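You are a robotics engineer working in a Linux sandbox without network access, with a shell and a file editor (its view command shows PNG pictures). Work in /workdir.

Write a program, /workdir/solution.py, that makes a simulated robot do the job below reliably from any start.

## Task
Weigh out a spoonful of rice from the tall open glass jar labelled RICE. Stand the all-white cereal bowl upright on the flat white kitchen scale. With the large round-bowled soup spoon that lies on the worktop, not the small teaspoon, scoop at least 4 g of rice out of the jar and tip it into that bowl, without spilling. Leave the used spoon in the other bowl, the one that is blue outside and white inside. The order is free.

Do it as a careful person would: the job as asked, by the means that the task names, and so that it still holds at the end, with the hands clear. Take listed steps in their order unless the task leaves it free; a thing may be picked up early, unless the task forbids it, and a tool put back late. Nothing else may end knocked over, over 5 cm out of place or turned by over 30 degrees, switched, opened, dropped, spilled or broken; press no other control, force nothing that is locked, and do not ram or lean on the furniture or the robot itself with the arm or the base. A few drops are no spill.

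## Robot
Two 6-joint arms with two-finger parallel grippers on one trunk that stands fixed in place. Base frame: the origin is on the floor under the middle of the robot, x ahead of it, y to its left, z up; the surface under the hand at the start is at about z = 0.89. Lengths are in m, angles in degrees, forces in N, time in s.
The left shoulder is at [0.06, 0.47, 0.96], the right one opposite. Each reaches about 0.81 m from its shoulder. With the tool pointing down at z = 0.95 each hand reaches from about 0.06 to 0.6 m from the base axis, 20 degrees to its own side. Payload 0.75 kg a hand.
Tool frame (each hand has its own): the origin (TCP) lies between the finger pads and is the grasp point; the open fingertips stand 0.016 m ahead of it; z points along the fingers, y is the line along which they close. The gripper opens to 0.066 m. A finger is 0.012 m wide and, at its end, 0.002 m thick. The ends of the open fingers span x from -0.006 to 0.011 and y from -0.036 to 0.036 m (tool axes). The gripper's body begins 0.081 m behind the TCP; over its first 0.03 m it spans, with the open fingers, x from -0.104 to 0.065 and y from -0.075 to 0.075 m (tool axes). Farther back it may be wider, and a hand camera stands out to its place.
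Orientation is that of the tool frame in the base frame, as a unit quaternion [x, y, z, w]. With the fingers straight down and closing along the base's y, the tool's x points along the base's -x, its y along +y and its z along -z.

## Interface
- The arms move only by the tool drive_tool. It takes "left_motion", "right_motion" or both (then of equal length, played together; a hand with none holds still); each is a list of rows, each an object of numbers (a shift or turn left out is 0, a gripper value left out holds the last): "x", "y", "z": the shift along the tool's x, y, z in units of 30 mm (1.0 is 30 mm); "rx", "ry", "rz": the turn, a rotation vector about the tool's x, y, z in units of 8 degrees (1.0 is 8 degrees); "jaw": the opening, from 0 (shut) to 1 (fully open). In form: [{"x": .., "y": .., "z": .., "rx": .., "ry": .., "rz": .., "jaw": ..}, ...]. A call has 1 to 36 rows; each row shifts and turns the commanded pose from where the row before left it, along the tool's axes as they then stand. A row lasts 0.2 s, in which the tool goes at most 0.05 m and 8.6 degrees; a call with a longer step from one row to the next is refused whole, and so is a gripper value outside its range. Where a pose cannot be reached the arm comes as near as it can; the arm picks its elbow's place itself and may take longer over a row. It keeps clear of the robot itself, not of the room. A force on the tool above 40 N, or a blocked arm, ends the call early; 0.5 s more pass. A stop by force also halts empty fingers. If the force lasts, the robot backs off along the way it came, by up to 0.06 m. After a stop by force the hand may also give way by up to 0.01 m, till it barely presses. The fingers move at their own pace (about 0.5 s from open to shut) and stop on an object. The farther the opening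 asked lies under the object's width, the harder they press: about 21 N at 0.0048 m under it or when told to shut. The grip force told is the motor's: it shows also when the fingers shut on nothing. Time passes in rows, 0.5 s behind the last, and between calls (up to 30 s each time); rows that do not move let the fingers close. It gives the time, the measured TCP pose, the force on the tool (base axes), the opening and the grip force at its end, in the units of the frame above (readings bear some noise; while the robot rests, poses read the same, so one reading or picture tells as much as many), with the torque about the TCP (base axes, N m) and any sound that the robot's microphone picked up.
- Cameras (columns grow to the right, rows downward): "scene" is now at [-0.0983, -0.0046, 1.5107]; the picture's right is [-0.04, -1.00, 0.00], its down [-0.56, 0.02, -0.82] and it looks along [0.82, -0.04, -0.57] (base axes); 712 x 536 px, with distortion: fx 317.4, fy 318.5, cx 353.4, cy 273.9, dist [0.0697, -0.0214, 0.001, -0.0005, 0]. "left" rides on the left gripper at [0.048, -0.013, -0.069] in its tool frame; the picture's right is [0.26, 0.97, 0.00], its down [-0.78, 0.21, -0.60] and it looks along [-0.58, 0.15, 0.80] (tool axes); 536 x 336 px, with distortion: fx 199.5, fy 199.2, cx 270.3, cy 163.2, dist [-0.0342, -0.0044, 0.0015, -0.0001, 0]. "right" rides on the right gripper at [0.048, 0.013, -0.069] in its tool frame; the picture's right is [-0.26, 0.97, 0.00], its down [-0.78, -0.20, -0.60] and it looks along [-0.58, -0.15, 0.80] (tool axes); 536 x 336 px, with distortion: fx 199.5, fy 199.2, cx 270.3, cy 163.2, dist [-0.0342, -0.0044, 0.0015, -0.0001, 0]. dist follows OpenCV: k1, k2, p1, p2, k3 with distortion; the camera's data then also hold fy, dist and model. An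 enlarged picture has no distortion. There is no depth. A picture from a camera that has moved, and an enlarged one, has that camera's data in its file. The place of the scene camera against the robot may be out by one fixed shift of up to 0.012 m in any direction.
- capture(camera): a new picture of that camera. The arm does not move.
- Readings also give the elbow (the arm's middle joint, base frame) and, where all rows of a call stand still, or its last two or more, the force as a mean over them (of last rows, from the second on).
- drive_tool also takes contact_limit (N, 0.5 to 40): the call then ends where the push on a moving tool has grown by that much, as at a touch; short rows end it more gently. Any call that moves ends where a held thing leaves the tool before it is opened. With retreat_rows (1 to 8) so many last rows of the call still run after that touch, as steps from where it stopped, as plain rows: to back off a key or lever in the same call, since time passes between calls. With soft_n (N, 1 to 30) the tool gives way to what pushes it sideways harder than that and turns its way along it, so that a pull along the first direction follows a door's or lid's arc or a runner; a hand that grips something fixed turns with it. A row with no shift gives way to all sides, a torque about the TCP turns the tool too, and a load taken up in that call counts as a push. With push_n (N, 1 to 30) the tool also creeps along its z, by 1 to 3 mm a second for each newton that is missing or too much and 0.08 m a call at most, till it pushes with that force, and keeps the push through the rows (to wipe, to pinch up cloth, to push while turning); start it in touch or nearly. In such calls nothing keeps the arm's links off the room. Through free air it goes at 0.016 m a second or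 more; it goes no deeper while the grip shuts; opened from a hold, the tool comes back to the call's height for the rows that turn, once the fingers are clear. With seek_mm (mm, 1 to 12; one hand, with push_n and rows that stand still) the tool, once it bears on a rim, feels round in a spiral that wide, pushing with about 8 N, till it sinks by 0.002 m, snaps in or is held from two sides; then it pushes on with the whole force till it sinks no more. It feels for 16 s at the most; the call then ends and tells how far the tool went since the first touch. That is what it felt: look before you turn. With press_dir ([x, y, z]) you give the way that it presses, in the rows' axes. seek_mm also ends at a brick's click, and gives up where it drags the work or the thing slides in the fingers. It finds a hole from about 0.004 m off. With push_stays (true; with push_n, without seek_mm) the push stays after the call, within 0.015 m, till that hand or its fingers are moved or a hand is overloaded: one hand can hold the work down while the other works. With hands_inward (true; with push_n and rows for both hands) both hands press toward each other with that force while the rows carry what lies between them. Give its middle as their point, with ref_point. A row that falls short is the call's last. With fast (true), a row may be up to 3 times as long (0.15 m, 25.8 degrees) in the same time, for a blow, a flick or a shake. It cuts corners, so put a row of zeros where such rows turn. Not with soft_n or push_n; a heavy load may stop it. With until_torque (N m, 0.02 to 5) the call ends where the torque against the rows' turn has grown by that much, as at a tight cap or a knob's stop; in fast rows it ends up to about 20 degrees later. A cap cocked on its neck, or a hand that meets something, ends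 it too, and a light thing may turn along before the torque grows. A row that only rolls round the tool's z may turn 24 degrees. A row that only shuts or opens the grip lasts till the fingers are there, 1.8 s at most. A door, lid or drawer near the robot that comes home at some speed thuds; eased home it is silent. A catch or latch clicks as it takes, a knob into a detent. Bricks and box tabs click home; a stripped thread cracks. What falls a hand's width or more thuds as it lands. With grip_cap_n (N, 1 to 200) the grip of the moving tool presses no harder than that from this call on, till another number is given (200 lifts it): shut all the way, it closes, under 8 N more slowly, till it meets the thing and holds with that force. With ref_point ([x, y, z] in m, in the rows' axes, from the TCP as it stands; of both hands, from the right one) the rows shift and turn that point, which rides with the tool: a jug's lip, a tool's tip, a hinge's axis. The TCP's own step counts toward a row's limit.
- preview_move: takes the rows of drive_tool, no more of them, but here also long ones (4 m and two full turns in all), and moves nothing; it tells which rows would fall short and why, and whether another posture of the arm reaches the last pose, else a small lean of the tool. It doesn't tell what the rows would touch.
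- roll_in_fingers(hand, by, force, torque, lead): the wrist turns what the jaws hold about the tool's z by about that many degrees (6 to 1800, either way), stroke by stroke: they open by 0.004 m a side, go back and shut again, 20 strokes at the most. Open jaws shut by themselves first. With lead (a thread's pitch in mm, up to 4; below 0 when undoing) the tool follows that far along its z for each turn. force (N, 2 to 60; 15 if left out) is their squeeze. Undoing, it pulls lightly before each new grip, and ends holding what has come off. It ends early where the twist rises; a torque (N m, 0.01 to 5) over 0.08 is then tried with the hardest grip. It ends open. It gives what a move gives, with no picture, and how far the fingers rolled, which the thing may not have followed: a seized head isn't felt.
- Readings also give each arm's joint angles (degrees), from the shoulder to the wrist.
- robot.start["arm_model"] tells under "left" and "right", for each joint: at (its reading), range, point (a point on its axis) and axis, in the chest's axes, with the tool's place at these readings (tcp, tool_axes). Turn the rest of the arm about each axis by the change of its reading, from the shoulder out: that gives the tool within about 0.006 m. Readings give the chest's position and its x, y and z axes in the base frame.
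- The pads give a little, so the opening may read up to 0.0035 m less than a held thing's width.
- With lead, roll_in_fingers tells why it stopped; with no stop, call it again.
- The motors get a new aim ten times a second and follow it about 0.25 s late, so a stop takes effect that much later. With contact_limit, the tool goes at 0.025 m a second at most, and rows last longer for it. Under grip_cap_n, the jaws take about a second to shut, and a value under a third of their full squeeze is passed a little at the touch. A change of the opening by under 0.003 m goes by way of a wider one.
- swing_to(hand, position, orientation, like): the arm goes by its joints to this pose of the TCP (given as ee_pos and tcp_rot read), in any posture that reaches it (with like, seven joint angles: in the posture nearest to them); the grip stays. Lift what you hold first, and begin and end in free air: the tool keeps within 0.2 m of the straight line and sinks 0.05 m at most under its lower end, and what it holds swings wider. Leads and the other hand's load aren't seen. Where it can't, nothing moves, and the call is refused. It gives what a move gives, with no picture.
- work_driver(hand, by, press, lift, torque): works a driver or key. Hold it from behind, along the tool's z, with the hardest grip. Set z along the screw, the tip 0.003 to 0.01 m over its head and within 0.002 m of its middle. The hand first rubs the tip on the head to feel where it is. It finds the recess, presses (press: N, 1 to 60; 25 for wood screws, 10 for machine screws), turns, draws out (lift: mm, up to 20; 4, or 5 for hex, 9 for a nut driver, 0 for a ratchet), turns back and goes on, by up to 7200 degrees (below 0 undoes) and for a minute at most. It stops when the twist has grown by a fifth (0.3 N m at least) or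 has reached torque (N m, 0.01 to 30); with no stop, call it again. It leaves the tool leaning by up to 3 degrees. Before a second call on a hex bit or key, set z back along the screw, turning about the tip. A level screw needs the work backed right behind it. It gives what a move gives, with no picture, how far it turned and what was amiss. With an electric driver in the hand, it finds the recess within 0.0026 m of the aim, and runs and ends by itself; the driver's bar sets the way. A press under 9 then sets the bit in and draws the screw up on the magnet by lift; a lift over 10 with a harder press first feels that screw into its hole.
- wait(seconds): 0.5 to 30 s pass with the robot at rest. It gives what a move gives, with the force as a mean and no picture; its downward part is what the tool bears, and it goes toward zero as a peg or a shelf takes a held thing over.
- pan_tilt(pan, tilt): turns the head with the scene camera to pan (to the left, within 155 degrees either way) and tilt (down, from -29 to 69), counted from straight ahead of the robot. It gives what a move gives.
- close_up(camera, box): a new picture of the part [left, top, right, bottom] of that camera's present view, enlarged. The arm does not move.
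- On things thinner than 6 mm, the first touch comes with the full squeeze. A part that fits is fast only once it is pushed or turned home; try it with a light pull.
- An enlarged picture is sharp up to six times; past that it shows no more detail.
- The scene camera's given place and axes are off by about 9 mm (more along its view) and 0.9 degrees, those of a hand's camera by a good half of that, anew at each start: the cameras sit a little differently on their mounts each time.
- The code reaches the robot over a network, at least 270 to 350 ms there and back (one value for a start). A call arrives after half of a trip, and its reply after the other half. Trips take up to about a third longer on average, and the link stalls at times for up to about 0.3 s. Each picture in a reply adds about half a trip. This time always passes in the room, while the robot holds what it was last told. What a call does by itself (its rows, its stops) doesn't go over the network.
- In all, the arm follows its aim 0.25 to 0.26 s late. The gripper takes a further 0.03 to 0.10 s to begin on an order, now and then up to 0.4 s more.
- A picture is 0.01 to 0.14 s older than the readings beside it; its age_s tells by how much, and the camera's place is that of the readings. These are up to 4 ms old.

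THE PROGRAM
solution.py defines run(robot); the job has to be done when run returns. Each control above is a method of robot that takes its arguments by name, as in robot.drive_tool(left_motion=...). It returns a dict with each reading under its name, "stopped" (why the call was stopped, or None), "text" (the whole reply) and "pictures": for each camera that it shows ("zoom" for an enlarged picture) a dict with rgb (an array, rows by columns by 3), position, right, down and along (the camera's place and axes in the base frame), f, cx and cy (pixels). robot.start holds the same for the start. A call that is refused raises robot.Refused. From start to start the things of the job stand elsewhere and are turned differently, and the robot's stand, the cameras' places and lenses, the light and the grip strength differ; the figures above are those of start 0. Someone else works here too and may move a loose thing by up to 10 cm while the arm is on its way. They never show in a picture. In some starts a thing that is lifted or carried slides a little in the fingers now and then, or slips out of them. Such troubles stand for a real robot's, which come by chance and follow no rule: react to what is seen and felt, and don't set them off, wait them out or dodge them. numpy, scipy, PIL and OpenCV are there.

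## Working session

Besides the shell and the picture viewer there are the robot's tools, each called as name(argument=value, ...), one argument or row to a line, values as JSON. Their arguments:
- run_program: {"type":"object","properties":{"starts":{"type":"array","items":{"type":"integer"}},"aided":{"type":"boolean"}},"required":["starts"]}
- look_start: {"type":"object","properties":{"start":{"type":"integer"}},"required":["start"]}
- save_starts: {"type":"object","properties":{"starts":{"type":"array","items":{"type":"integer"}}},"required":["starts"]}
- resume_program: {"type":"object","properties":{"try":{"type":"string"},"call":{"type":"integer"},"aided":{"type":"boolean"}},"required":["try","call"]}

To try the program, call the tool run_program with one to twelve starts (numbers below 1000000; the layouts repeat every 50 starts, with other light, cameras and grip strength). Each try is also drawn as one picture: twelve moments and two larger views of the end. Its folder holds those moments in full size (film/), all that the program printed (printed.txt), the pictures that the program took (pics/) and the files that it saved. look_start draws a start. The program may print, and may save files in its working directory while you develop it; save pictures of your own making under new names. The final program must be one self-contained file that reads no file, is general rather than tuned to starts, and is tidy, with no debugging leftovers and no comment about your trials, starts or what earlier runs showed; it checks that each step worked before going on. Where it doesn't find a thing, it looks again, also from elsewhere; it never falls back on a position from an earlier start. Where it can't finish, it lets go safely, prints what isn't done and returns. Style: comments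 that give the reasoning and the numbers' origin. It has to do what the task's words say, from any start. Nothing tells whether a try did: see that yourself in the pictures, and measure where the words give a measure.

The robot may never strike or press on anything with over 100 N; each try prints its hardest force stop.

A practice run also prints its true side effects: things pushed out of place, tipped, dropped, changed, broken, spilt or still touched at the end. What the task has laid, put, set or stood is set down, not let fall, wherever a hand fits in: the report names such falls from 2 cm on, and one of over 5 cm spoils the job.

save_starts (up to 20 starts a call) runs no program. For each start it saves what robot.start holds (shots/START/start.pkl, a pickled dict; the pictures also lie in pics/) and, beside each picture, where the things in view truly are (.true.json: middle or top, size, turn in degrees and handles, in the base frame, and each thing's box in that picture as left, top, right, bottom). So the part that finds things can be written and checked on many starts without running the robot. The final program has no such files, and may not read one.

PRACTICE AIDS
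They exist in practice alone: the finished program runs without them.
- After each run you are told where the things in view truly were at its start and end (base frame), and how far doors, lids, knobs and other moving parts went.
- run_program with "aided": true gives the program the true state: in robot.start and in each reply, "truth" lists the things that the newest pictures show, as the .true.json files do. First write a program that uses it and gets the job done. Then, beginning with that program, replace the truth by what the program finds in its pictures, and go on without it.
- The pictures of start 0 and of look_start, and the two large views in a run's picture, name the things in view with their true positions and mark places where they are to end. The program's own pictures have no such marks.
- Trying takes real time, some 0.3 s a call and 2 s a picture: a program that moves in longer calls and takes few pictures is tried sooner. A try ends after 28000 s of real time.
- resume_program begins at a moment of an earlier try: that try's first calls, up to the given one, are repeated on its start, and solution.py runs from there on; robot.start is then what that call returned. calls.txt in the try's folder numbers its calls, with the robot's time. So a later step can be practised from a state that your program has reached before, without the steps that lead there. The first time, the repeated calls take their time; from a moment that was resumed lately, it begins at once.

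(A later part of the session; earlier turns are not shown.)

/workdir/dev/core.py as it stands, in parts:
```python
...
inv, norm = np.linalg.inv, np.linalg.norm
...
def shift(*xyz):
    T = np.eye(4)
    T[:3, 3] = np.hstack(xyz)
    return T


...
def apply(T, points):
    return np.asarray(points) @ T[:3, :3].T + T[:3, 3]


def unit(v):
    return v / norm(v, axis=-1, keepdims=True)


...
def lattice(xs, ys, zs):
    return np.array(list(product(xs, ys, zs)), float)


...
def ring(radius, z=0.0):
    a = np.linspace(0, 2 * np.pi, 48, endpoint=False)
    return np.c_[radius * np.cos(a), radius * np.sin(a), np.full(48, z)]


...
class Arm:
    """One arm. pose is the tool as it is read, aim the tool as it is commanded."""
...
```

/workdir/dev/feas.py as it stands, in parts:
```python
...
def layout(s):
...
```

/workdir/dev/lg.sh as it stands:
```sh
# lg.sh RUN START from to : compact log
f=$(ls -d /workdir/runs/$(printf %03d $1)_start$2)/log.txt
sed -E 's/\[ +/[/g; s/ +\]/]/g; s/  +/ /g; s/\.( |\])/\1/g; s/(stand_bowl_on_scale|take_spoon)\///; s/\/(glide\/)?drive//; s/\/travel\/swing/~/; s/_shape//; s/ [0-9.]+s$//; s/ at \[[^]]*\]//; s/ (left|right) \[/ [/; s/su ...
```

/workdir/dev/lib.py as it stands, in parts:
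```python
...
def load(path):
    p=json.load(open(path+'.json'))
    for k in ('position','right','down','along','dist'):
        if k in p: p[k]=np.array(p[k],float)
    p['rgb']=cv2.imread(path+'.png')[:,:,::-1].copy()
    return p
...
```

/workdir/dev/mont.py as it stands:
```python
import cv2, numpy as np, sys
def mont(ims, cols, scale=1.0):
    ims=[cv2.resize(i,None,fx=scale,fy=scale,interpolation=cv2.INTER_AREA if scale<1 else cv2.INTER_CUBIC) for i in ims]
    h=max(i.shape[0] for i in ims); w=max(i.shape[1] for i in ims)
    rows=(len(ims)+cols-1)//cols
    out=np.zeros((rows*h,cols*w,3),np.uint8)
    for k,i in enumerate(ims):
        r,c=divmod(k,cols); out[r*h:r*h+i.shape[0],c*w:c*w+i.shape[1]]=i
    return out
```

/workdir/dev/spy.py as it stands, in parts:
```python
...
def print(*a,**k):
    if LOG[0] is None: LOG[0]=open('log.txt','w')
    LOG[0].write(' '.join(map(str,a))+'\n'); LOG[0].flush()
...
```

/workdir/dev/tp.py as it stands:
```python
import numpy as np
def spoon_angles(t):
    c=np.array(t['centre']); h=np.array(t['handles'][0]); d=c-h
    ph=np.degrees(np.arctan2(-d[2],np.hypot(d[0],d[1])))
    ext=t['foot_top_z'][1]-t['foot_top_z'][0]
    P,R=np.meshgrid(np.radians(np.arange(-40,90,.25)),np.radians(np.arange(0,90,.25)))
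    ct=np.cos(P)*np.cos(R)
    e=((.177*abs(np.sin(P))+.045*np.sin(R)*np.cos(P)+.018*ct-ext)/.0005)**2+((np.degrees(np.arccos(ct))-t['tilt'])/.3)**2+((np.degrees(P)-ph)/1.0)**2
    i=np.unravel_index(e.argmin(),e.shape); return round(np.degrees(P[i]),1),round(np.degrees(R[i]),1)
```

run_program(
  starts=[109,111,113,115,118,119,120,122],
  aided=true,
)

```text
start 109: the program ran to its end; ended at 299 s after 133 calls; force stops 0; side effects: none; picture: runs/029_start109/film.png
truly, at the start (base frame, m): cereal bowl middle [0.452, -0.336, 0.921], turned 155.0 degrees; kitchen scale pan top [0.378, -0.02, 0.908], turned -90.0 degrees; soup spoon middle [0.42, 0.372, 0.899], turned -37.0 degrees; rice jar middle [0.428, 0.148, 0.969], turned 41.0 degrees; cereal bowl middle [0.601, 0.196, 0.921], turned -174.0 degrees; kitchen scale tare button middle [0.274, -0.075, 0.909], slid to -0.0 (shut 0.0, open 0.002); kitchen scale middle [0.36, -0.02, 0.899], turned -90.0 degrees
truly, at the end (base frame, m): cereal bowl middle [0.383, -0.017, 0.939], turned -171.0 degrees; kitchen scale pan top [0.378, -0.02, 0.908], turned -90.0 degrees; soup spoon middle [0.56, 0.221, 0.944], turned -35.0 degrees; rice jar middle [0.428, 0.148, 0.969], turned 41.0 degrees; cereal bowl middle [0.601, 0.196, 0.921], turned -173.0 degrees; over-door hook middle [0.277, -0.778, 0.826], turned -90.0 degrees; mug middle [0.61, 0.602, 0.937], turned -90.0 degrees; tea towel loop middle [0.272, -0.778, 0.797], turned -90.0 degrees; teaspoon middle [0.52, 0.85, 0.897], turned -90.0 degrees
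truly, parts that move: kitchen scale tare button slides from 0 (shut) to 2 (open) mm: -0 at the start, -0 to -0 on the way, -0 at the end; cutlery drawer slides from 0 (shut) to 420 (open) mm: 0 at the start, 0 to 0 on the way, 0 at the end; cloth drawer slides from 0 (shut) to 420 (open) mm: 0 at the start, 0 to 0 on the way, 0 at the end
grams 254
Setback: the spoon is no longer where it was
grams 254
grams 260

start 111: the program ran to its end; ended at 240 s after 109 calls; force stops 0; side effects: none; picture: runs/029_start111/film.png
truly, at the start (base frame, m): cereal bowl middle [0.407, -0.348, 0.921], turned -169.0 degrees; kitchen scale pan top [0.378, -0.07, 0.908], turned -90.0 degrees; soup spoon middle [0.43, 0.3, 0.899], turned -90.0 degrees; rice jar middle [0.324, 0.088, 0.969], turned 161.0 degrees; cereal bowl middle [0.505, 0.125, 0.921], turned -174.0 degrees; kitchen scale tare button middle [0.274, -0.125, 0.909], slid to -0.0 (shut 0.0, open 0.002); kitchen scale middle [0.36, -0.07, 0.899], turned -90.0 degrees; mug middle [0.61, 0.552, 0.937], turned -90.0 degrees
truly, at the end (base frame, m): cereal bowl middle [0.393, -0.071, 0.939], turned -138.0 degrees; kitchen scale pan top [0.378, -0.07, 0.908], turned -90.0 degrees; soup spoon middle [0.476, 0.161, 0.944], turned -53.0 degrees; rice jar middle [0.324, 0.088, 0.969], turned 161.0 degrees; cereal bowl middle [0.505, 0.124, 0.921], turned -175.0 degrees; teaspoon middle [0.52, 0.8, 0.897], turned -90.0 degrees; mug middle [0.61, 0.552, 0.937], turned -90.0 degrees; over-door hook middle [0.277, -0.828, 0.826], turned -90.0 degrees
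truly, parts that move: kitchen scale tare button slides from 0 (shut) to 2 (open) mm: -0 at the start, -0 to -0 on the way, -0 at the end; cutlery drawer slides from 0 (shut) to 420 (open) mm: 0 at the start, 0 to 0 on the way, 0 at the end; cloth drawer slides from 0 (shut) to 420 (open) mm: 0 at the start, 0 to 0 on the way, 0 at the end
Setback: the right hand lost its hold
grams 254
grams 264

start 113: the program ran to its end; ended at 279 s after 126 calls; force stops 0; side effects: none; picture: runs/029_start113/film.png
truly, at the start (base frame, m): cereal bowl middle [0.481, -0.244, 0.921], turned -122.0 degrees; kitchen scale pan top [0.378, 0.03, 0.908], turned -90.0 degrees; soup spoon middle [0.391, 0.374, 0.899], turned 2.0 degrees; rice jar middle [0.396, 0.229, 0.969], turned 125.0 degrees; cereal bowl middle [0.588, 0.313, 0.921], turned -161.0 degrees; kitchen scale tare button middle [0.274, -0.025, 0.909], slid to -0.0 (shut 0.0, open 0.002); kitchen scale middle [0.36, 0.03, 0.899], turned -90.0 degrees
truly, at the end (base frame, m): cereal bowl middle [0.384, 0.03, 0.939], turned -96.0 degrees; kitchen scale pan top [0.378, 0.03, 0.908], turned -90.0 degrees; soup spoon middle [0.546, 0.336, 0.944], turned -26.0 degrees; rice jar middle [0.396, 0.229, 0.969], turned 125.0 degrees; cereal bowl middle [0.588, 0.313, 0.921], turned -161.0 degrees; over-door hook middle [0.277, -0.728, 0.826], turned -90.0 degrees; tea towel loop middle [0.272, -0.728, 0.797], turned -90.0 degrees; mug middle [0.61, 0.652, 0.937], turned -90.0 degrees
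truly, parts that move: kitchen scale tare button slides from 0 (shut) to 2 (open) mm: -0 at the start, -0 to -0 on the way, -0 at the end; sesame mill head turns from 0 (shut) to 360 (open) degrees: -0 at the start, -0 to -0 on the way, -0 at the end; cutlery drawer slides from 0 (shut) to 420 (open) mm: 0 at the start, 0 to 0 on the way, 0 at the end
Setback: the white bowl is no longer where it was
grams 254
grams 261

start 115: the program ran to its end; ended at 301 s after 142 calls; force stops 0; side effects: none; picture: runs/029_start115/film.png
truly, at the start (base frame, m): cereal bowl middle [0.518, -0.426, 0.921], turned -110.0 degrees; kitchen scale pan top [0.428, -0.07, 0.908], turned -90.0 degrees; soup spoon middle [0.45, 0.281, 0.899], turned -76.0 degrees; rice jar middle [0.419, 0.074, 0.969], turned -180.0 degrees; cereal bowl middle [0.613, 0.159, 0.921], turned -60.0 degrees; kitchen scale tare button middle [0.324, -0.125, 0.909], slid to -0.0 (shut 0.0, open 0.002); kitchen scale middle [0.41, -0.07, 0.899], turned -90.0 degrees
truly, at the end (base frame, m): cereal bowl middle [0.414, -0.058, 0.939], turned -79.0 degrees; kitchen scale pan top [0.428, -0.07, 0.908], turned -90.0 degrees; soup spoon middle [0.571, 0.184, 0.945], turned -31.0 degrees; rice jar middle [0.419, 0.074, 0.969], turned -180.0 degrees; cereal bowl middle [0.614, 0.158, 0.921], turned -60.0 degrees; over-door hook middle [0.327, -0.828, 0.826], turned -90.0 degrees
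truly, parts that move: kitchen scale tare button slides from 0 (shut) to 2 (open) mm: -0 at the start, -0 to -0 on the way, -0 at the end; cutlery drawer slides from 0 (shut) to 420 (open) mm: 0 at the start, 0 to 0 on the way, 0 at the end; cloth drawer slides from 0 (shut) to 420 (open) mm: 0 at the start, 0 to 0 on the way, 0 at the end
Setback: the white bowl isn't where it was seen
Setback: the white bowl is no longer where it was
grams 254
grams 259

start 118: the program ran to its end; ended at 267 s after 118 calls; force stops 0; side effects: none; picture: runs/029_start118/film.png
truly, at the start (base frame, m): cereal bowl middle [0.572, -0.332, 0.921], turned 146.0 degrees; kitchen scale pan top [0.428, 0.03, 0.908], turned -90.0 degrees; soup spoon middle [0.421, 0.388, 0.899], turned -63.0 degrees; rice jar middle [0.42, 0.23, 0.969], turned -90.0 degrees; cereal bowl middle [0.659, 0.304, 0.921], turned -32.0 degrees; kitchen scale tare button middle [0.324, -0.025, 0.909], slid to -0.0 (shut 0.0, open 0.002); kitchen scale middle [0.41, 0.03, 0.899], turned -90.0 degrees; over-door hook middle [0.327, -0.728, 0.826], turned -90.0 degrees; tea towel loop middle [0.322, -0.728, 0.797], turned -90.0 degrees
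truly, at the end (base frame, m): cereal bowl middle [0.432, 0.034, 0.939], turned -180.0 degrees; kitchen scale pan top [0.428, 0.03, 0.908], turned -90.0 degrees; soup spoon middle [0.616, 0.326, 0.944], turned -24.0 degrees; rice jar middle [0.42, 0.23, 0.969], turned -90.0 degrees; cereal bowl middle [0.659, 0.304, 0.921], turned -32.0 degrees; over-door hook middle [0.327, -0.728, 0.826], turned -90.0 degrees; tea towel loop middle [0.322, -0.728, 0.797], turned -90.0 degrees
truly, parts that move: kitchen scale tare button slides from 0 (shut) to 2 (open) mm: -0 at the start, -0 to -0 on the way, -0 at the end; small tongs arm turns from 0 (shut) to 3 (open) degrees: -0 at the start, -0 to -0 on the way, -0 at the end; cutlery drawer slides from 0 (shut) to 420 (open) mm: 0 at the start, 0 to 0 on the way, 0 at the end; cloth drawer slides from 0 (shut) to 420 (open) mm: 0 at the start, 0 to 0 on the way, 0 at the end
Setback: the white bowl isn't where it was seen
grams 254
grams 261

start 119: the program ran to its end; ended at 236 s after 107 calls; force stops 0; side effects: none; picture: runs/029_start119/film.png
truly, at the start (base frame, m): cereal bowl middle [0.458, -0.325, 0.921], turned 65.0 degrees; kitchen scale pan top [0.378, -0.02, 0.908], turned -90.0 degrees; soup spoon middle [0.418, 0.372, 0.899], turned -58.0 degrees; rice jar middle [0.366, 0.156, 0.969], turned 102.0 degrees; cereal bowl middle [0.6, 0.2, 0.921], turned 147.0 degrees; kitchen scale tare button middle [0.274, -0.075, 0.909], slid to -0.0 (shut 0.0, open 0.002); kitchen scale middle [0.36, -0.02, 0.899], turned -90.0 degrees
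truly, at the end (base frame, m): cereal bowl middle [0.393, -0.02, 0.939], turned 101.0 degrees; kitchen scale pan top [0.378, -0.02, 0.908], turned -90.0 degrees; soup spoon middle [0.573, 0.218, 0.944], turned -36.0 degrees; rice jar middle [0.366, 0.156, 0.969], turned 102.0 degrees; cereal bowl middle [0.613, 0.188, 0.921], turned 145.0 degrees; over-door hook middle [0.277, -0.778, 0.826], turned -90.0 degrees; mug middle [0.61, 0.602, 0.937], turned -90.0 degrees; tea towel loop middle [0.272, -0.778, 0.797], turned -90.0 degrees; teaspoon middle [0.52, 0.85, 0.897], turned -90.0 degrees
truly, parts that move: kitchen scale tare button slides from 0 (shut) to 2 (open) mm: -0 at the start, -0 to -0 on the way, -0 at the end; cutlery drawer slides from 0 (shut) to 420 (open) mm: 0 at the start, 0 to 0 on the way, 0 at the end; cloth drawer slides from 0 (shut) to 420 (open) mm: 0 at the start, 0 to 0 on the way, 0 at the end
grams 254
grams 263

start 120: the program ran to its end; ended at 281 s after 121 calls; force stops 0; side effects: none; picture: runs/029_start120/film.png
truly, at the start (base frame, m): cereal bowl middle [0.484, -0.355, 0.921], turned -4.0 degrees; kitchen scale pan top [0.378, -0.02, 0.908], turned -90.0 degrees; soup spoon middle [0.363, 0.337, 0.899], turned 7.0 degrees; rice jar middle [0.356, 0.177, 0.969], turned 38.0 degrees; cereal bowl middle [0.572, 0.221, 0.921], turned -61.0 degrees; kitchen scale tare button middle [0.274, -0.075, 0.909], slid to -0.0 (shut 0.0, open 0.002); kitchen scale middle [0.36, -0.02, 0.899], turned -90.0 degrees
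truly, at the end (base frame, m): cereal bowl middle [0.385, -0.02, 0.939], turned 37.0 degrees; kitchen scale pan top [0.378, -0.02, 0.908], turned -90.0 degrees; soup spoon middle [0.53, 0.243, 0.944], turned -31.0 degrees; rice jar middle [0.356, 0.177, 0.969], turned 38.0 degrees; cereal bowl middle [0.572, 0.221, 0.921], turned -61.0 degrees; over-door hook middle [0.277, -0.778, 0.826], turned -90.0 degrees; mug middle [0.61, 0.602, 0.937], turned -90.0 degrees; tea towel loop middle [0.272, -0.778, 0.797], turned -90.0 degrees
truly, parts that move: kitchen scale tare button slides from 0 (shut) to 2 (open) mm: -0 at the start, -0 to -0 on the way, -0 at the end; cutlery drawer slides from 0 (shut) to 420 (open) mm: 0 at the start, 0 to 0 on the way, 0 at the end
Setback: the white bowl isn't where it was seen
grams 254
grams 262

start 122: the program ran to its end; ended at 271 s after 119 calls; force stops 0; side effects: none; picture: runs/029_start122/film.png
truly, at the start (base frame, m): cereal bowl middle [0.368, -0.268, 0.921], turned 89.0 degrees; kitchen scale pan top [0.378, -0.02, 0.908], turned -90.0 degrees; soup spoon middle [0.397, 0.338, 0.899], turned -76.0 degrees; rice jar middle [0.335, 0.165, 0.969], turned -112.0 degrees; cereal bowl middle [0.562, 0.22, 0.921], turned 158.0 degrees; kitchen scale tare button middle [0.274, -0.075, 0.909], slid to -0.0 (shut 0.0, open 0.002); kitchen scale middle [0.36, -0.02, 0.899], turned -90.0 degrees
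truly, at the end (base frame, m): cereal bowl middle [0.391, -0.025, 0.939], turned 116.0 degrees; soup spoon middle [0.52, 0.242, 0.944], turned -25.0 degrees; rice jar middle [0.335, 0.165, 0.969], turned -112.0 degrees; cereal bowl middle [0.562, 0.22, 0.921], turned 158.0 degrees; over-door hook middle [0.277, -0.778, 0.826], turned -90.0 degrees; mug middle [0.61, 0.602, 0.937], turned -90.0 degrees; tea towel loop middle [0.272, -0.778, 0.797], turned -90.0 degrees; teaspoon middle [0.52, 0.85, 0.897], turned -90.0 degrees
truly, parts that move: kitchen scale tare button slides from 0 (shut) to 2 (open) mm: -0 at the start, -0 to -0 on the way, -0 at the end; cutlery drawer slides from 0 (shut) to 420 (open) mm: 0 at the start, 0 to 0 on the way, 0 at the end; cloth drawer slides from 0 (shut) to 420 (open) mm: 0 at the start, 0 to 0 on the way, 0 at the end
Setback: the white bowl is no longer where it was
grams 254
grams 262
```

```bash
cd /workdir/dev; cat lg2.sh; sh lg2.sh 029 119 'lay_spoon' 40; echo; sh lg2.sh 029 111 'stand_bowl|back_off|Setback' 60
```

```text
# lg2.sh RUN START regex [max]
sh /workdir/dev/lg.sh $1 $2 | sed -E 's/(weigh_out_rice|choose_grip|take_spoon|survey|post_second_eye|must_see_hold|find_white_bowl)\///g; s/see_hold\/spoon_at/see/; s/\[.scene., .right.\]/SR/; s/\[.(s|r|l)[a-z]+.\]/\1/' | grep -E "$3" | head -${4:-60} | cut -c1-150
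/workdir/dev/lg.sh: line 2: printf: 029: invalid octal number
ls: cannot access '/workdir/runs/002_start119': No such file or directory
sed: can't read /log.txt: No such file or directory
/workdir/dev/lg.sh: line 2: printf: 029: invalid octal number
ls: cannot access '/workdir/runs/002_start111': No such file or directory
sed: can't read /log.txt: No such file or directory
```

View /workdir/runs/029_start119/film.png

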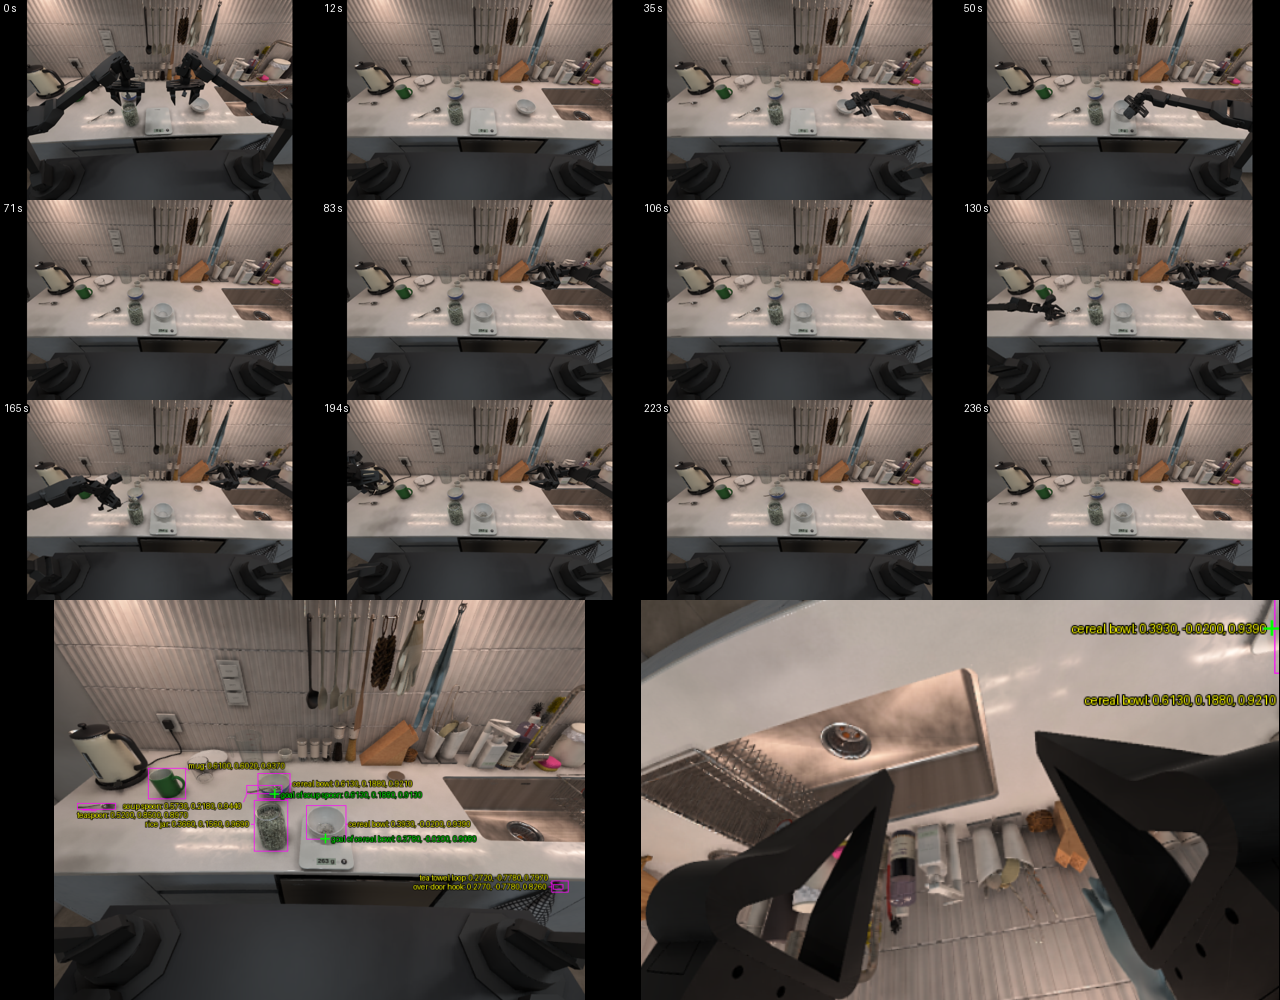

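```bash
cd /workdir/dev; sh lg2.sh 29 119 'lay_spoon|calibrate' 40; echo; sh lg2.sh 29 111 'stand_bowl|back_off|Setback' 40; cat > tb.py <<'E'
import sys,pickle,glob,numpy as np
d=glob.glob(f'/workdir/runs/*{sys.argv[1]}')[0]
L=pickle.load(open(d+'/log.pkl','rb')); last={}
for e in L:
    tr=e['r'].get('truth') or []
    for t in tr:
        if t['name'] in('cereal bowl','rice jar','kitchen scale pan'):
            c=np.array(t.get('centre') if t.get('centre') is not None else t['top']); k=t['name']+('B' if t['name']=='cereal bowl' and c[1]>0.09 else '')
            if k in last and np.linalg.norm(c-last[k])>0.002: print(e['n'],e['name'],'/'.join(e['who'][2:]),k,np.round(last[k]*1000),np.round(c*1000))
            last[k]=c
E
python3 tb.py 029_start119
```

```text
F16 calibrate ring s 0.89 moved [-8.5 -2.2 8.7] err [0 5.5 8.7] rot [0.5 -0.6]
F17 calibrate bowl s 0.89 moved [1 0 -0.8] err [10 9.6 -0.8] rot [-0.6 -0.1]
F18 calibrate bowl s 0.83 moved [-12 -3.3 10] err [5.6 5 10] rot [-0.4 -0.3]
F19 calibrate ring r 0.88 moved [1 -5.9 -17] err [9.5 1.8 -17] rot [0.2 1.6]
F20 calibrate bowl r 0.75 moved [-4.7 -5 -15] err [4.5 4.5 -15] rot [0.7 2.3]
F21 calibrate bowl r 0.40 moved [-8.3 -15 -20] err [9.6 -6.9 -20] rot [2.1 1.4]
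 [87] t=198 lay_spoon_in_blue_bowl/carry~ [549 215 1050] q[28 32 46 -1 88 7] F[-26 15 -13] gap 7.5 
F35 lay_spoon_in_blue_bowl/see bowl SR 0.56 moved [-0.4 0.1 0] err [2.7 7.1 0] rot [0 0]
F36 lay_spoon_in_blue_bowl/see held_spoon SR 0.60 moved [-0.6 -0.3 4.1] err [-2.5 5.2 2.6] rot [13 3.3 8]
 [90] t=205 lay_spoon_in_blue_bowl [552 239 970] q[21 23 78 14 57 -17] F[10 -4.1 13] gap 7.5 
 [91] t=206 lay_spoon_in_blue_bowl/reach [549 236 970] q[21 23 78 14 57 -16] F[-19 10 -2.1] gap 7.5 
 [92] t=207 lay_spoon_in_blue_bowl/reach [553 236 971] q[21 24 77 14 57 -16] F[-19 8.8 1.4] gap 7.5 
 [93] t=208 lay_spoon_in_blue_bowl/reach [552 237 967] q[21 24 78 14 57 -16] F[8.5 -1.4 10] gap 7.5 
 [94] t=210 lay_spoon_in_blue_bowl/release/set_jaw [550 236 962] q[21 24 78 14 57 -17] F[2.9 1 9.5] gap 26 
 [95] t=212 lay_spoon_in_blue_bowl/rise [539 244 999] q[21 22 74 13 66 -15] F[-1.7 -0.4 -10] gap 26 

>> Setback: the right hand lost its hold
19 drive_tool stand_bowl_on_scale/grip/set_jaw/drive cereal bowl [ 458. -325.  921.] [ 464. -323.  922.]
20 drive_tool stand_bowl_on_scale/reach/glide/drive cereal bowl [ 464. -323.  922.] [ 463. -322.  963.]
21 drive_tool stand_bowl_on_scale/reach/glide/drive cereal bowl [ 463. -322.  963.] [390. -20. 971.]
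24 drive_tool stand_bowl_on_scale/reach/glide/drive cereal bowl [390. -18. 972.] [394. -18. 972.]
25 drive_tool stand_bowl_on_scale/reach/glide/drive cereal bowl [394. -18. 972.] [393. -20. 953.]
26 drive_tool stand_bowl_on_scale/press_down/drive cereal bowl [393. -20. 953.] [393. -20. 939.]
90 drive_tool lay_spoon_in_blue_bowl/glide/drive cereal bowlB [600. 200. 921.] [603. 198. 925.]
92 drive_tool lay_spoon_in_blue_bowl/reach/glide/drive cereal bowlB [602. 197. 925.] [604. 197. 924.]
93 drive_tool lay_spoon_in_blue_bowl/reach/glide/drive cereal bowlB [604. 197. 924.] [605. 196. 926.]
94 drive_tool lay_spoon_in_blue_bowl/release/set_jaw/drive cereal bowlB [605. 196. 926.] [606. 197. 929.]
95 drive_tool lay_spoon_in_blue_bowl/rise/drive cereal bowlB [606. 197. 929.] [613. 188. 921.]
```

```bash
cd /workdir/dev; cat > lay.py <<'E'
import sys,pickle,glob,numpy as np
from tp import spoon_angles
np.set_printoptions(precision=0,suppress=True,linewidth=200)
for d in sorted(sum([glob.glob(f'/workdir/runs/{g}') for g in sys.argv[1:]],[])):
    try: L=pickle.load(open(d+'/log.pkl','rb'))
    except Exception: continue
    idx=[i for i,e in enumerate(L) if 'lay_spoon_in_blue_bowl' in e['who']]
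    if not idx: continue
    def get(i,name):
        for t in L[i]['r'].get('truth') or []:
            if t['name']==name and (name!='cereal bowl' or t['centre'][1]>0.09): return t
    rel=[i for i in idx if 'release' in L[i]['who']]
    if not rel: continue
    r=rel[-1]; b0=next(get(i,'cereal bowl') for i in idx if get(i,'cereal bowl'))
    bs=[np.array(get(i,'cereal bowl')['centre'])-b0['centre'] for i in idx if get(i,'cereal bowl')]
    s0=get(r-1,'soup spoon'); s1=get(idx[-1],'soup spoon') or get(r,'soup spoon')
    if not(s0 and s1): continue
    print(d[-12:],'bowl dz max %.0f moved %.0f'%(max(b[2] for b in bs)*1e3,np.linalg.norm(bs[-1][:2])*1e3),'spoon before',(np.array(s0['centre'])-b0['centre'])*1e3,np.array(spoon_angles(s0)),'drop',(np.array(s1['centre'])-s0['centre'])*1e3,np.array(spoon_angles(s1)))
E
python3 lay.py '02[2-9]*'; python3 fv.py 029_start119 "[21,35,36]" 3 520
```

```text
026_start104 bowl dz max 0 moved 0 spoon before [-39.  20.  33.] [31.  4.] drop [ -4.   0. -10.] [31. 12.]
026_start114 bowl dz max 1 moved 3 spoon before [-32.  33.  28.] [29.  3.] drop [-3.  5. -5.] [32.  4.]
026_start127 bowl dz max 9 moved 3 spoon before [-47.  74.  39.] [34.  3.] drop [ 16. -28. -12.] [31. 15.]
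026_start139 bowl dz max 0 moved 0 spoon before [-41.  11.  30.] [31.  0.] drop [-5.  2. -7.] [31.  2.]
026_start148 bowl dz max 0 moved 0 spoon before [-30.  35.  36.] [24.  3.] drop [ -5.   6. -11.] [33.  1.]
027_start105 bowl dz max 0 moved 1 spoon before [-30.  28.  34.] [29.  6.] drop [ -3.   5. -11.] [31.  3.]
027_start117 bowl dz max 0 moved 1 spoon before [-39.  18.  32.] [28.  6.] drop [-3.  1. -9.] [31.  4.]
027_start141 bowl dz max 0 moved 0 spoon before [-38.  18.  32.] [31.  3.] drop [-5.  3. -9.] [31.  2.]Traceback (most recent call last):
  File "/workdir/dev/lay.py", line 14, in <module>
    r=rel[-1]; b0=next(get(i,'cereal bowl') for i in idx if get(i,'cereal bowl'))
                  ~~~~^^^^^^^^^^^^^^^^^^^^^^^^^^^^^^^^^^^^^^^^^^^^^^^^^^^^^^^^^^^
StopIteration
```

View /workdir/out/a.png

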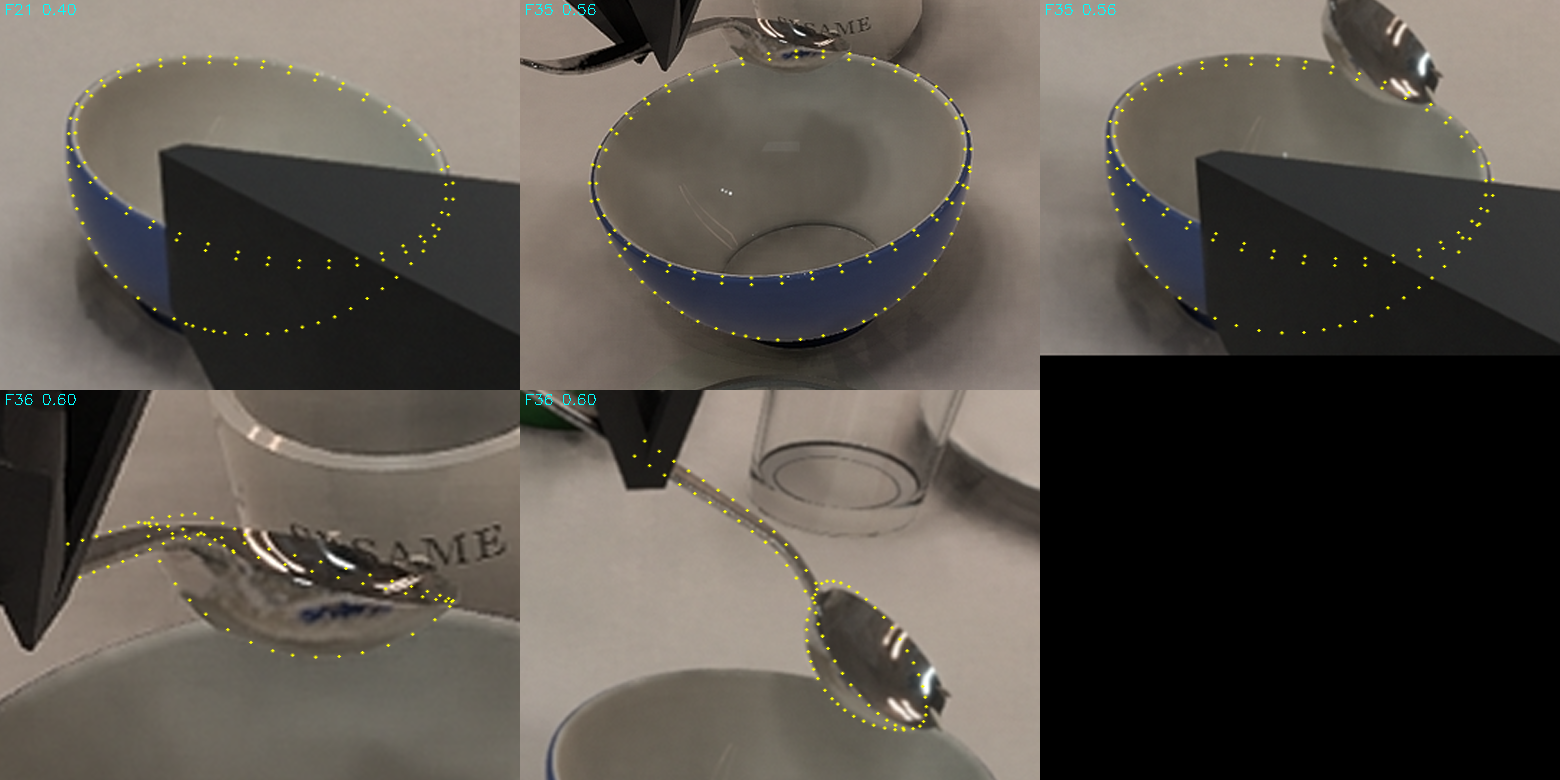

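```bash
cd /workdir/dev; sed -i "s/r=rel\[-1\]; b0=next(get(i,'cereal bowl') for i in idx if get(i,'cereal bowl'))/r=rel[-1]; b0=next((get(i,'cereal bowl') for i in idx if get(i,'cereal bowl')),None)\n    if b0 is None: continue/" lay.py; python3 lay.py '02[7-9]*'; ls ../runs/029_start119/pics | head -60 | tr '\n' ' '; cat feas.py | head -30
```

```text
027_start105 bowl dz max 0 moved 1 spoon before [-30.  28.  34.] [29.  6.] drop [ -3.   5. -11.] [31.  3.]
027_start117 bowl dz max 0 moved 1 spoon before [-39.  18.  32.] [28.  6.] drop [-3.  1. -9.] [31.  4.]
027_start141 bowl dz max 0 moved 0 spoon before [-38.  18.  32.] [31.  3.] drop [-5.  3. -9.] [31.  2.]
027_start177 bowl dz max 0 moved 0 spoon before [-39.  19.  27.] [31.  4.] drop [-4.  1. -4.] [30. 10.]
028_start108 bowl dz max 0 moved 0 spoon before [-37.  18.  30.] [31.  2.] drop [-6.  2. -7.] [28. 13.]
028_start112 bowl dz max 0 moved 0 spoon before [-38.  19.  25.] [29.  3.] drop [-4.  3. -2.] [31.  3.]
028_start123 bowl dz max 1 moved 0 spoon before [-35.  28.  34.] [26.  8.] drop [ -4.   3. -11.] [32.  4.]
028_start134 bowl dz max 0 moved 0 spoon before [-31.  30.  33.] [30.  6.] drop [ -4.   4. -10.] [31.  4.]
028_start139 bowl dz max 0 moved 0 spoon before [-40.  15.  28.] [30.  1.] drop [-5.  3. -5.] [32.  4.]
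029_start109 bowl dz max 0 moved 0 spoon before [-37.  22.  35.] [28.  6.] drop [ -4.   3. -12.] [31.  2.]
029_start111 bowl dz max 0 moved 1 spoon before [-27.  32.  28.] [34.  4.] drop [-2.  4. -5.] [29. 10.]
029_start113 bowl dz max 0 moved 0 spoon before [-37.  20.  31.] [27. 13.] drop [-5.  3. -8.] [32.  6.]
029_start115 bowl dz max 0 moved 1 spoon before [-37.  23.  30.] [27.  1.] drop [-5.  2. -6.] [30. 13.]
029_start118 bowl dz max 0 moved 0 spoon before [-41.  21.  26.] [25.  8.] drop [-2.  1. -3.] [32.  5.]
029_start119 bowl dz max 8 moved 18 spoon before [-34.  26.  23.] [22.  7.] drop [ 7. -8.  0.] [32.  8.]
029_start120 bowl dz max 0 moved 0 spoon before [-39.  18.  32.] [30.  5.] drop [-3.  4. -9.] [30.  8.]
029_start122 bowl dz max 0 moved 0 spoon before [-38.  21.  28.] [29. 12.] drop [-4.  1. -5.] [30.  9.]
000_left.json 000_left.png 000_right.json 000_right.png 000_scene.json 000_scene.png 005_scene.json 005_scene.png 006_zoom.json 006_zoom.png 007_scene.json 007_scene.png 008_zoom.json 008_zoom.png 009_scene.json 009_scene.png 010_zoom.json 010_zoom.png 011_scene.json 011_scene.png 012_zoom.json 012_zoom.png 016_right.json 016_right.png 020_right.json 020_right.png 027_scene.json 027_scene.png 028_zoom.json 028_zoom.png 039_scene.json 039_scene.png 040_zoom.json 040_zoom.png 041_scene.json 041_scene.png 042_zoom.json 042_zoom.png 046_scene.json 046_scene.png 047_zoom.json 047_zoom.png 048_zoom.json 048_zoom.png 049_zoom.json 049_zoom.png 051_right.json 051_right.png 052_zoom.json 052_zoom.png 053_zoom.json 053_zoom.png 054_zoom.json 054_zoom.png 056_scene.json 056_scene.png 057_zoom.json 057_zoom.png 058_zoom.json 058_zoom.png from mo import *
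import json
def azi(v): return np.degrees(np.arctan2(v[1],v[0]))
def layout(s):
    th={}
    for c in ('scene','left','right'):
        for x in json.load(open(f'/workdir/shots/{s}/pics/000_{c}.true.json'))['things']:
            n=x['name']
            if n=='cereal bowl': n='W' if x['centre'][1]<-0.1 else 'B'
            th[n]=x
    f=lambda n: np.array(th[n].get('centre',th[n].get('top')))
    return dict(W=f('W'),B=f('B'),jar=f('rice jar'),pan=f('kitchen scale pan'),sp=f('soup spoon'),yaw=th['soup spoon']['yaw'])
g=np.array(np.meshgrid(np.linspace(-.104,.065,7),np.linspace(-.075,.075,6),[-.081,-.111])).reshape(3,-1).T
g=np.r_[g,np.array(np.meshgrid(np.linspace(-.104,.04,5),[-.04,0,.04],[-.15,-.2])).reshape(3,-1).T,np.array(np.meshgrid([-.025,.025],[-.04,.04],[-.055])).reshape(3,-1).T,[[.06,0,-.06]]]
def clear(T,obs):
    P=g@T[:3,:3].T+T[:3,3]; c=P[:,2].min()-0.89+0.01
    for (x,y,r,top) in obs:
        a=np.hypot(P[:,0]-x,P[:,1]-y)-r; b=P[:,2]-top
        c=min(c,np.where((a>0)&(b>0),np.hypot(a,b),np.maximum(a,b)).min())
    return c
def ok(T):
    q=ik('left',T)
    w=np.linalg.norm(T[:3,3]-0.2*T[:3,2]-[.06,.47,.96])
    return q is not None and w<0.59 and 12<q[5]<120 and abs(q[6])<165 and abs(q[4])<165 and q[3]<170
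if __name__=='__main__':
  tau=50
  Rg=rot('y',-tau)@DOWN
  G=pose(np.array([-0.1,0,-0.015])-Rg@np.array([0.008,0,0.016]),Rg)  # tool in spoon-bowl frame
  for s in range(50):
    L=layout(s); jar=L['jar']; sh=np.array([.06,.47,0])
```

```bash
cd /workdir/dev; python3 - <<'E'
import cv2,numpy as np
a=[cv2.imread(f) for f in ['../runs/029_start119/pics/051_right.png']]
import glob,pickle
for r in ['029_start118','029_start111','029_start115']:
    for f in sorted(glob.glob(f'../runs/{r}/fits/0*.pkl')):
        d=pickle.load(open(f,'rb'))
        if 'calibrate' in d['who'] and d['pics'][0]['cam']=='right':
            n=d['pics'][0]['call']; break
    c=sorted(glob.glob(f'../runs/{r}/pics/*_right.png')); print(c,n)
    a.append(cv2.imread([x for x in c if int(x.split('/')[-1][:3])>35][-1]))
cv2.imwrite('../out/a.png',np.vstack([np.hstack(a[:2]),np.hstack(a[2:])]))
E
```

```text
['../runs/029_start118/pics/000_right.png', '../runs/029_start118/pics/016_right.png', '../runs/029_start118/pics/035_right.png', '../runs/029_start118/pics/038_right.png', '../runs/029_start118/pics/069_right.png'] 58
['../runs/029_start111/pics/000_right.png', '../runs/029_start111/pics/016_right.png', '../runs/029_start111/pics/019_right.png', '../runs/029_start111/pics/056_right.png'] 47
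['../runs/029_start115/pics/000_right.png', '../runs/029_start115/pics/016_right.png', '../runs/029_start115/pics/035_right.png', '../runs/029_start115/pics/038_right.png', '../runs/029_start115/pics/057_right.png', '../runs/029_start115/pics/062_right.png', '../runs/029_start115/pics/093_right.png'] 80
```

View /workdir/out/a.png

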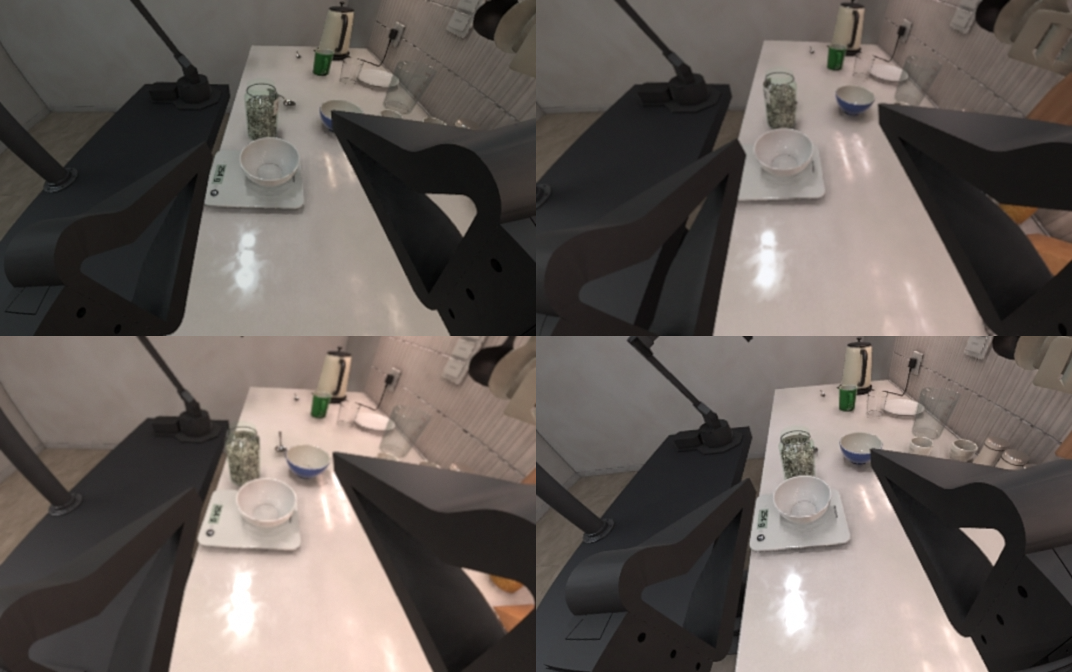

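```bash
cd /workdir/dev; cat > eye2.py <<'E'
from core import *
import feas, core
import numpy as np
rot=core.rot
class R: start={'right_ee_pos':[.3,-.2,1.1],'right_tcp_rot':[0,1,0,0],'right_finger_gap':.06,'right_finger_force':0,'right_joint angles':[0]*7}
arm=Arm(R,'right')
polys=[np.float32([(210,143),(60,225),(0,250),(0,336),(182,336)]),np.float32([(333,112),(536,128),(536,336),(440,336)])]
Ls=[feas.layout(s) for s in range(50)]
rng=np.random.default_rng(0)
def margins(L,eye,tgt,roll):
    pan=L['pan']; e=pan+eye; ahead=unit(pan+tgt-e); right=unit(np.cross(ahead,(0,0,1)))
    C=shift(e); C[:3,:3]=np.c_[right,np.cross(ahead,right),ahead]; C=C@rot('z',roll)
    def uv(P): p=apply(inv(C),P); return (270,163)+199*p[:,:2]/p[:,2:]
    def m(P):
        u=uv(P); d=min(-cv2.pointPolygonTest(q,(float(a),float(b)),True) for q in polys for a,b in u)
        return min(d,u[:,1].min(),u[:,0].min(),536-u[:,0].max())
    bowl=np.r_[ring(.065,.03)[::4],ring(.04,-.02)[::6]]
    return [m(L['B']+bowl),m(pan+(0,0,.03)+bowl),m(L['jar']+np.r_[ring(.04,.0635)[::6],ring(.04,.15)[::6]]),m(pan+lattice((-.116,-.092),(-.06,.03),(0,)))]
M=list(Ls)
for L in Ls:
    L=dict(L); a=rng.uniform(0,6.28); L['pan']=L['pan']+rng.uniform(.03,.08)*np.array([np.cos(a),np.sin(a),0]); M.append(L)
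for roll in (0,15,25,35):
  for dx in (0.01,0.03):
    for dy in (0,-.03,-.06):
        r=np.array([margins(L,(0.01,-.3,.36),(dx,dy,.03),roll) for L in M])
        print(roll,dx,dy,'min',r[:50].min(0).round(),'moved p5',np.percentile(r[50:],5,axis=0).round())
E
python3 eye2.py
```

```text
0 0.01 0 min [-10.  26.  33.   9.] moved p5 [-15.  26.  28.   9.]
0 0.01 -0.03 min [-4. 25. 18.  7.] moved p5 [-6. 25. 14.  7.]
0 0.01 -0.06 min [ 7. 27. -1.  6.] moved p5 [ 4. 27. -5.  6.]
0 0.03 0 min [-3. 17. 34.  1.] moved p5 [-9. 17. 29.  1.]
0 0.03 -0.03 min [ 1. 14. 19. -1.] moved p5 [-3. 14. 15. -1.]
0 0.03 -0.06 min [11. 15.  1. -3.] moved p5 [ 8. 15. -4. -3.]
15 0.01 0 min [ 3. 26. 29. 15.] moved p5 [ 3. 26. 31. 15.]
15 0.01 -0.03 min [13. 22. 23. 11.] moved p5 [10. 22. 20. 11.]
15 0.01 -0.06 min [25. 18.  6.  6.] moved p5 [21. 18.  2.  6.]
15 0.03 0 min [10. 18. 26.  7.] moved p5 [ 4. 18. 27.  7.]
15 0.03 -0.03 min [20. 13. 28.  2.] moved p5 [15. 13. 24.  2.]
15 0.03 -0.06 min [32.  7. 11. -4.] moved p5 [27.  7.  8. -4.]
25 0.01 0 min [17. 27. 19. 19.] moved p5 [14. 27. 21. 19.]
25 0.01 -0.03 min [27. 21. 28. 13.] moved p5 [23. 21. 24. 13.]
25 0.01 -0.06 min [36. 15. 12.  7.] moved p5 [28. 15.  8.  7.]
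25 0.03 0 min [24. 19. 18. 12.] moved p5 [17. 19. 18. 12.]
25 0.03 -0.03 min [34. 12. 29.  6.] moved p5 [27. 12. 29.  6.]
25 0.03 -0.06 min [40.  5. 20. -1.] moved p5 [33.  5. 17. -1.]
35 0.01 0 min [31. 27. 11. 24.] moved p5 [26. 27. 12. 24.]
35 0.01 -0.03 min [41. 20. 22. 17.] moved p5 [32. 20. 24. 17.]
35 0.01 -0.06 min [31. 12. 20.  9.] moved p5 [23. 12. 19.  9.]
35 0.03 0 min [27. 21.  8. 19.] moved p5 [23. 21.  8. 19.]
35 0.03 -0.03 min [31. 13. 19. 12.] moved p5 [27. 13. 18. 12.]
35 0.03 -0.06 min [36.  4. 31.  3.] moved p5 [28.  4. 27.  3.]
```

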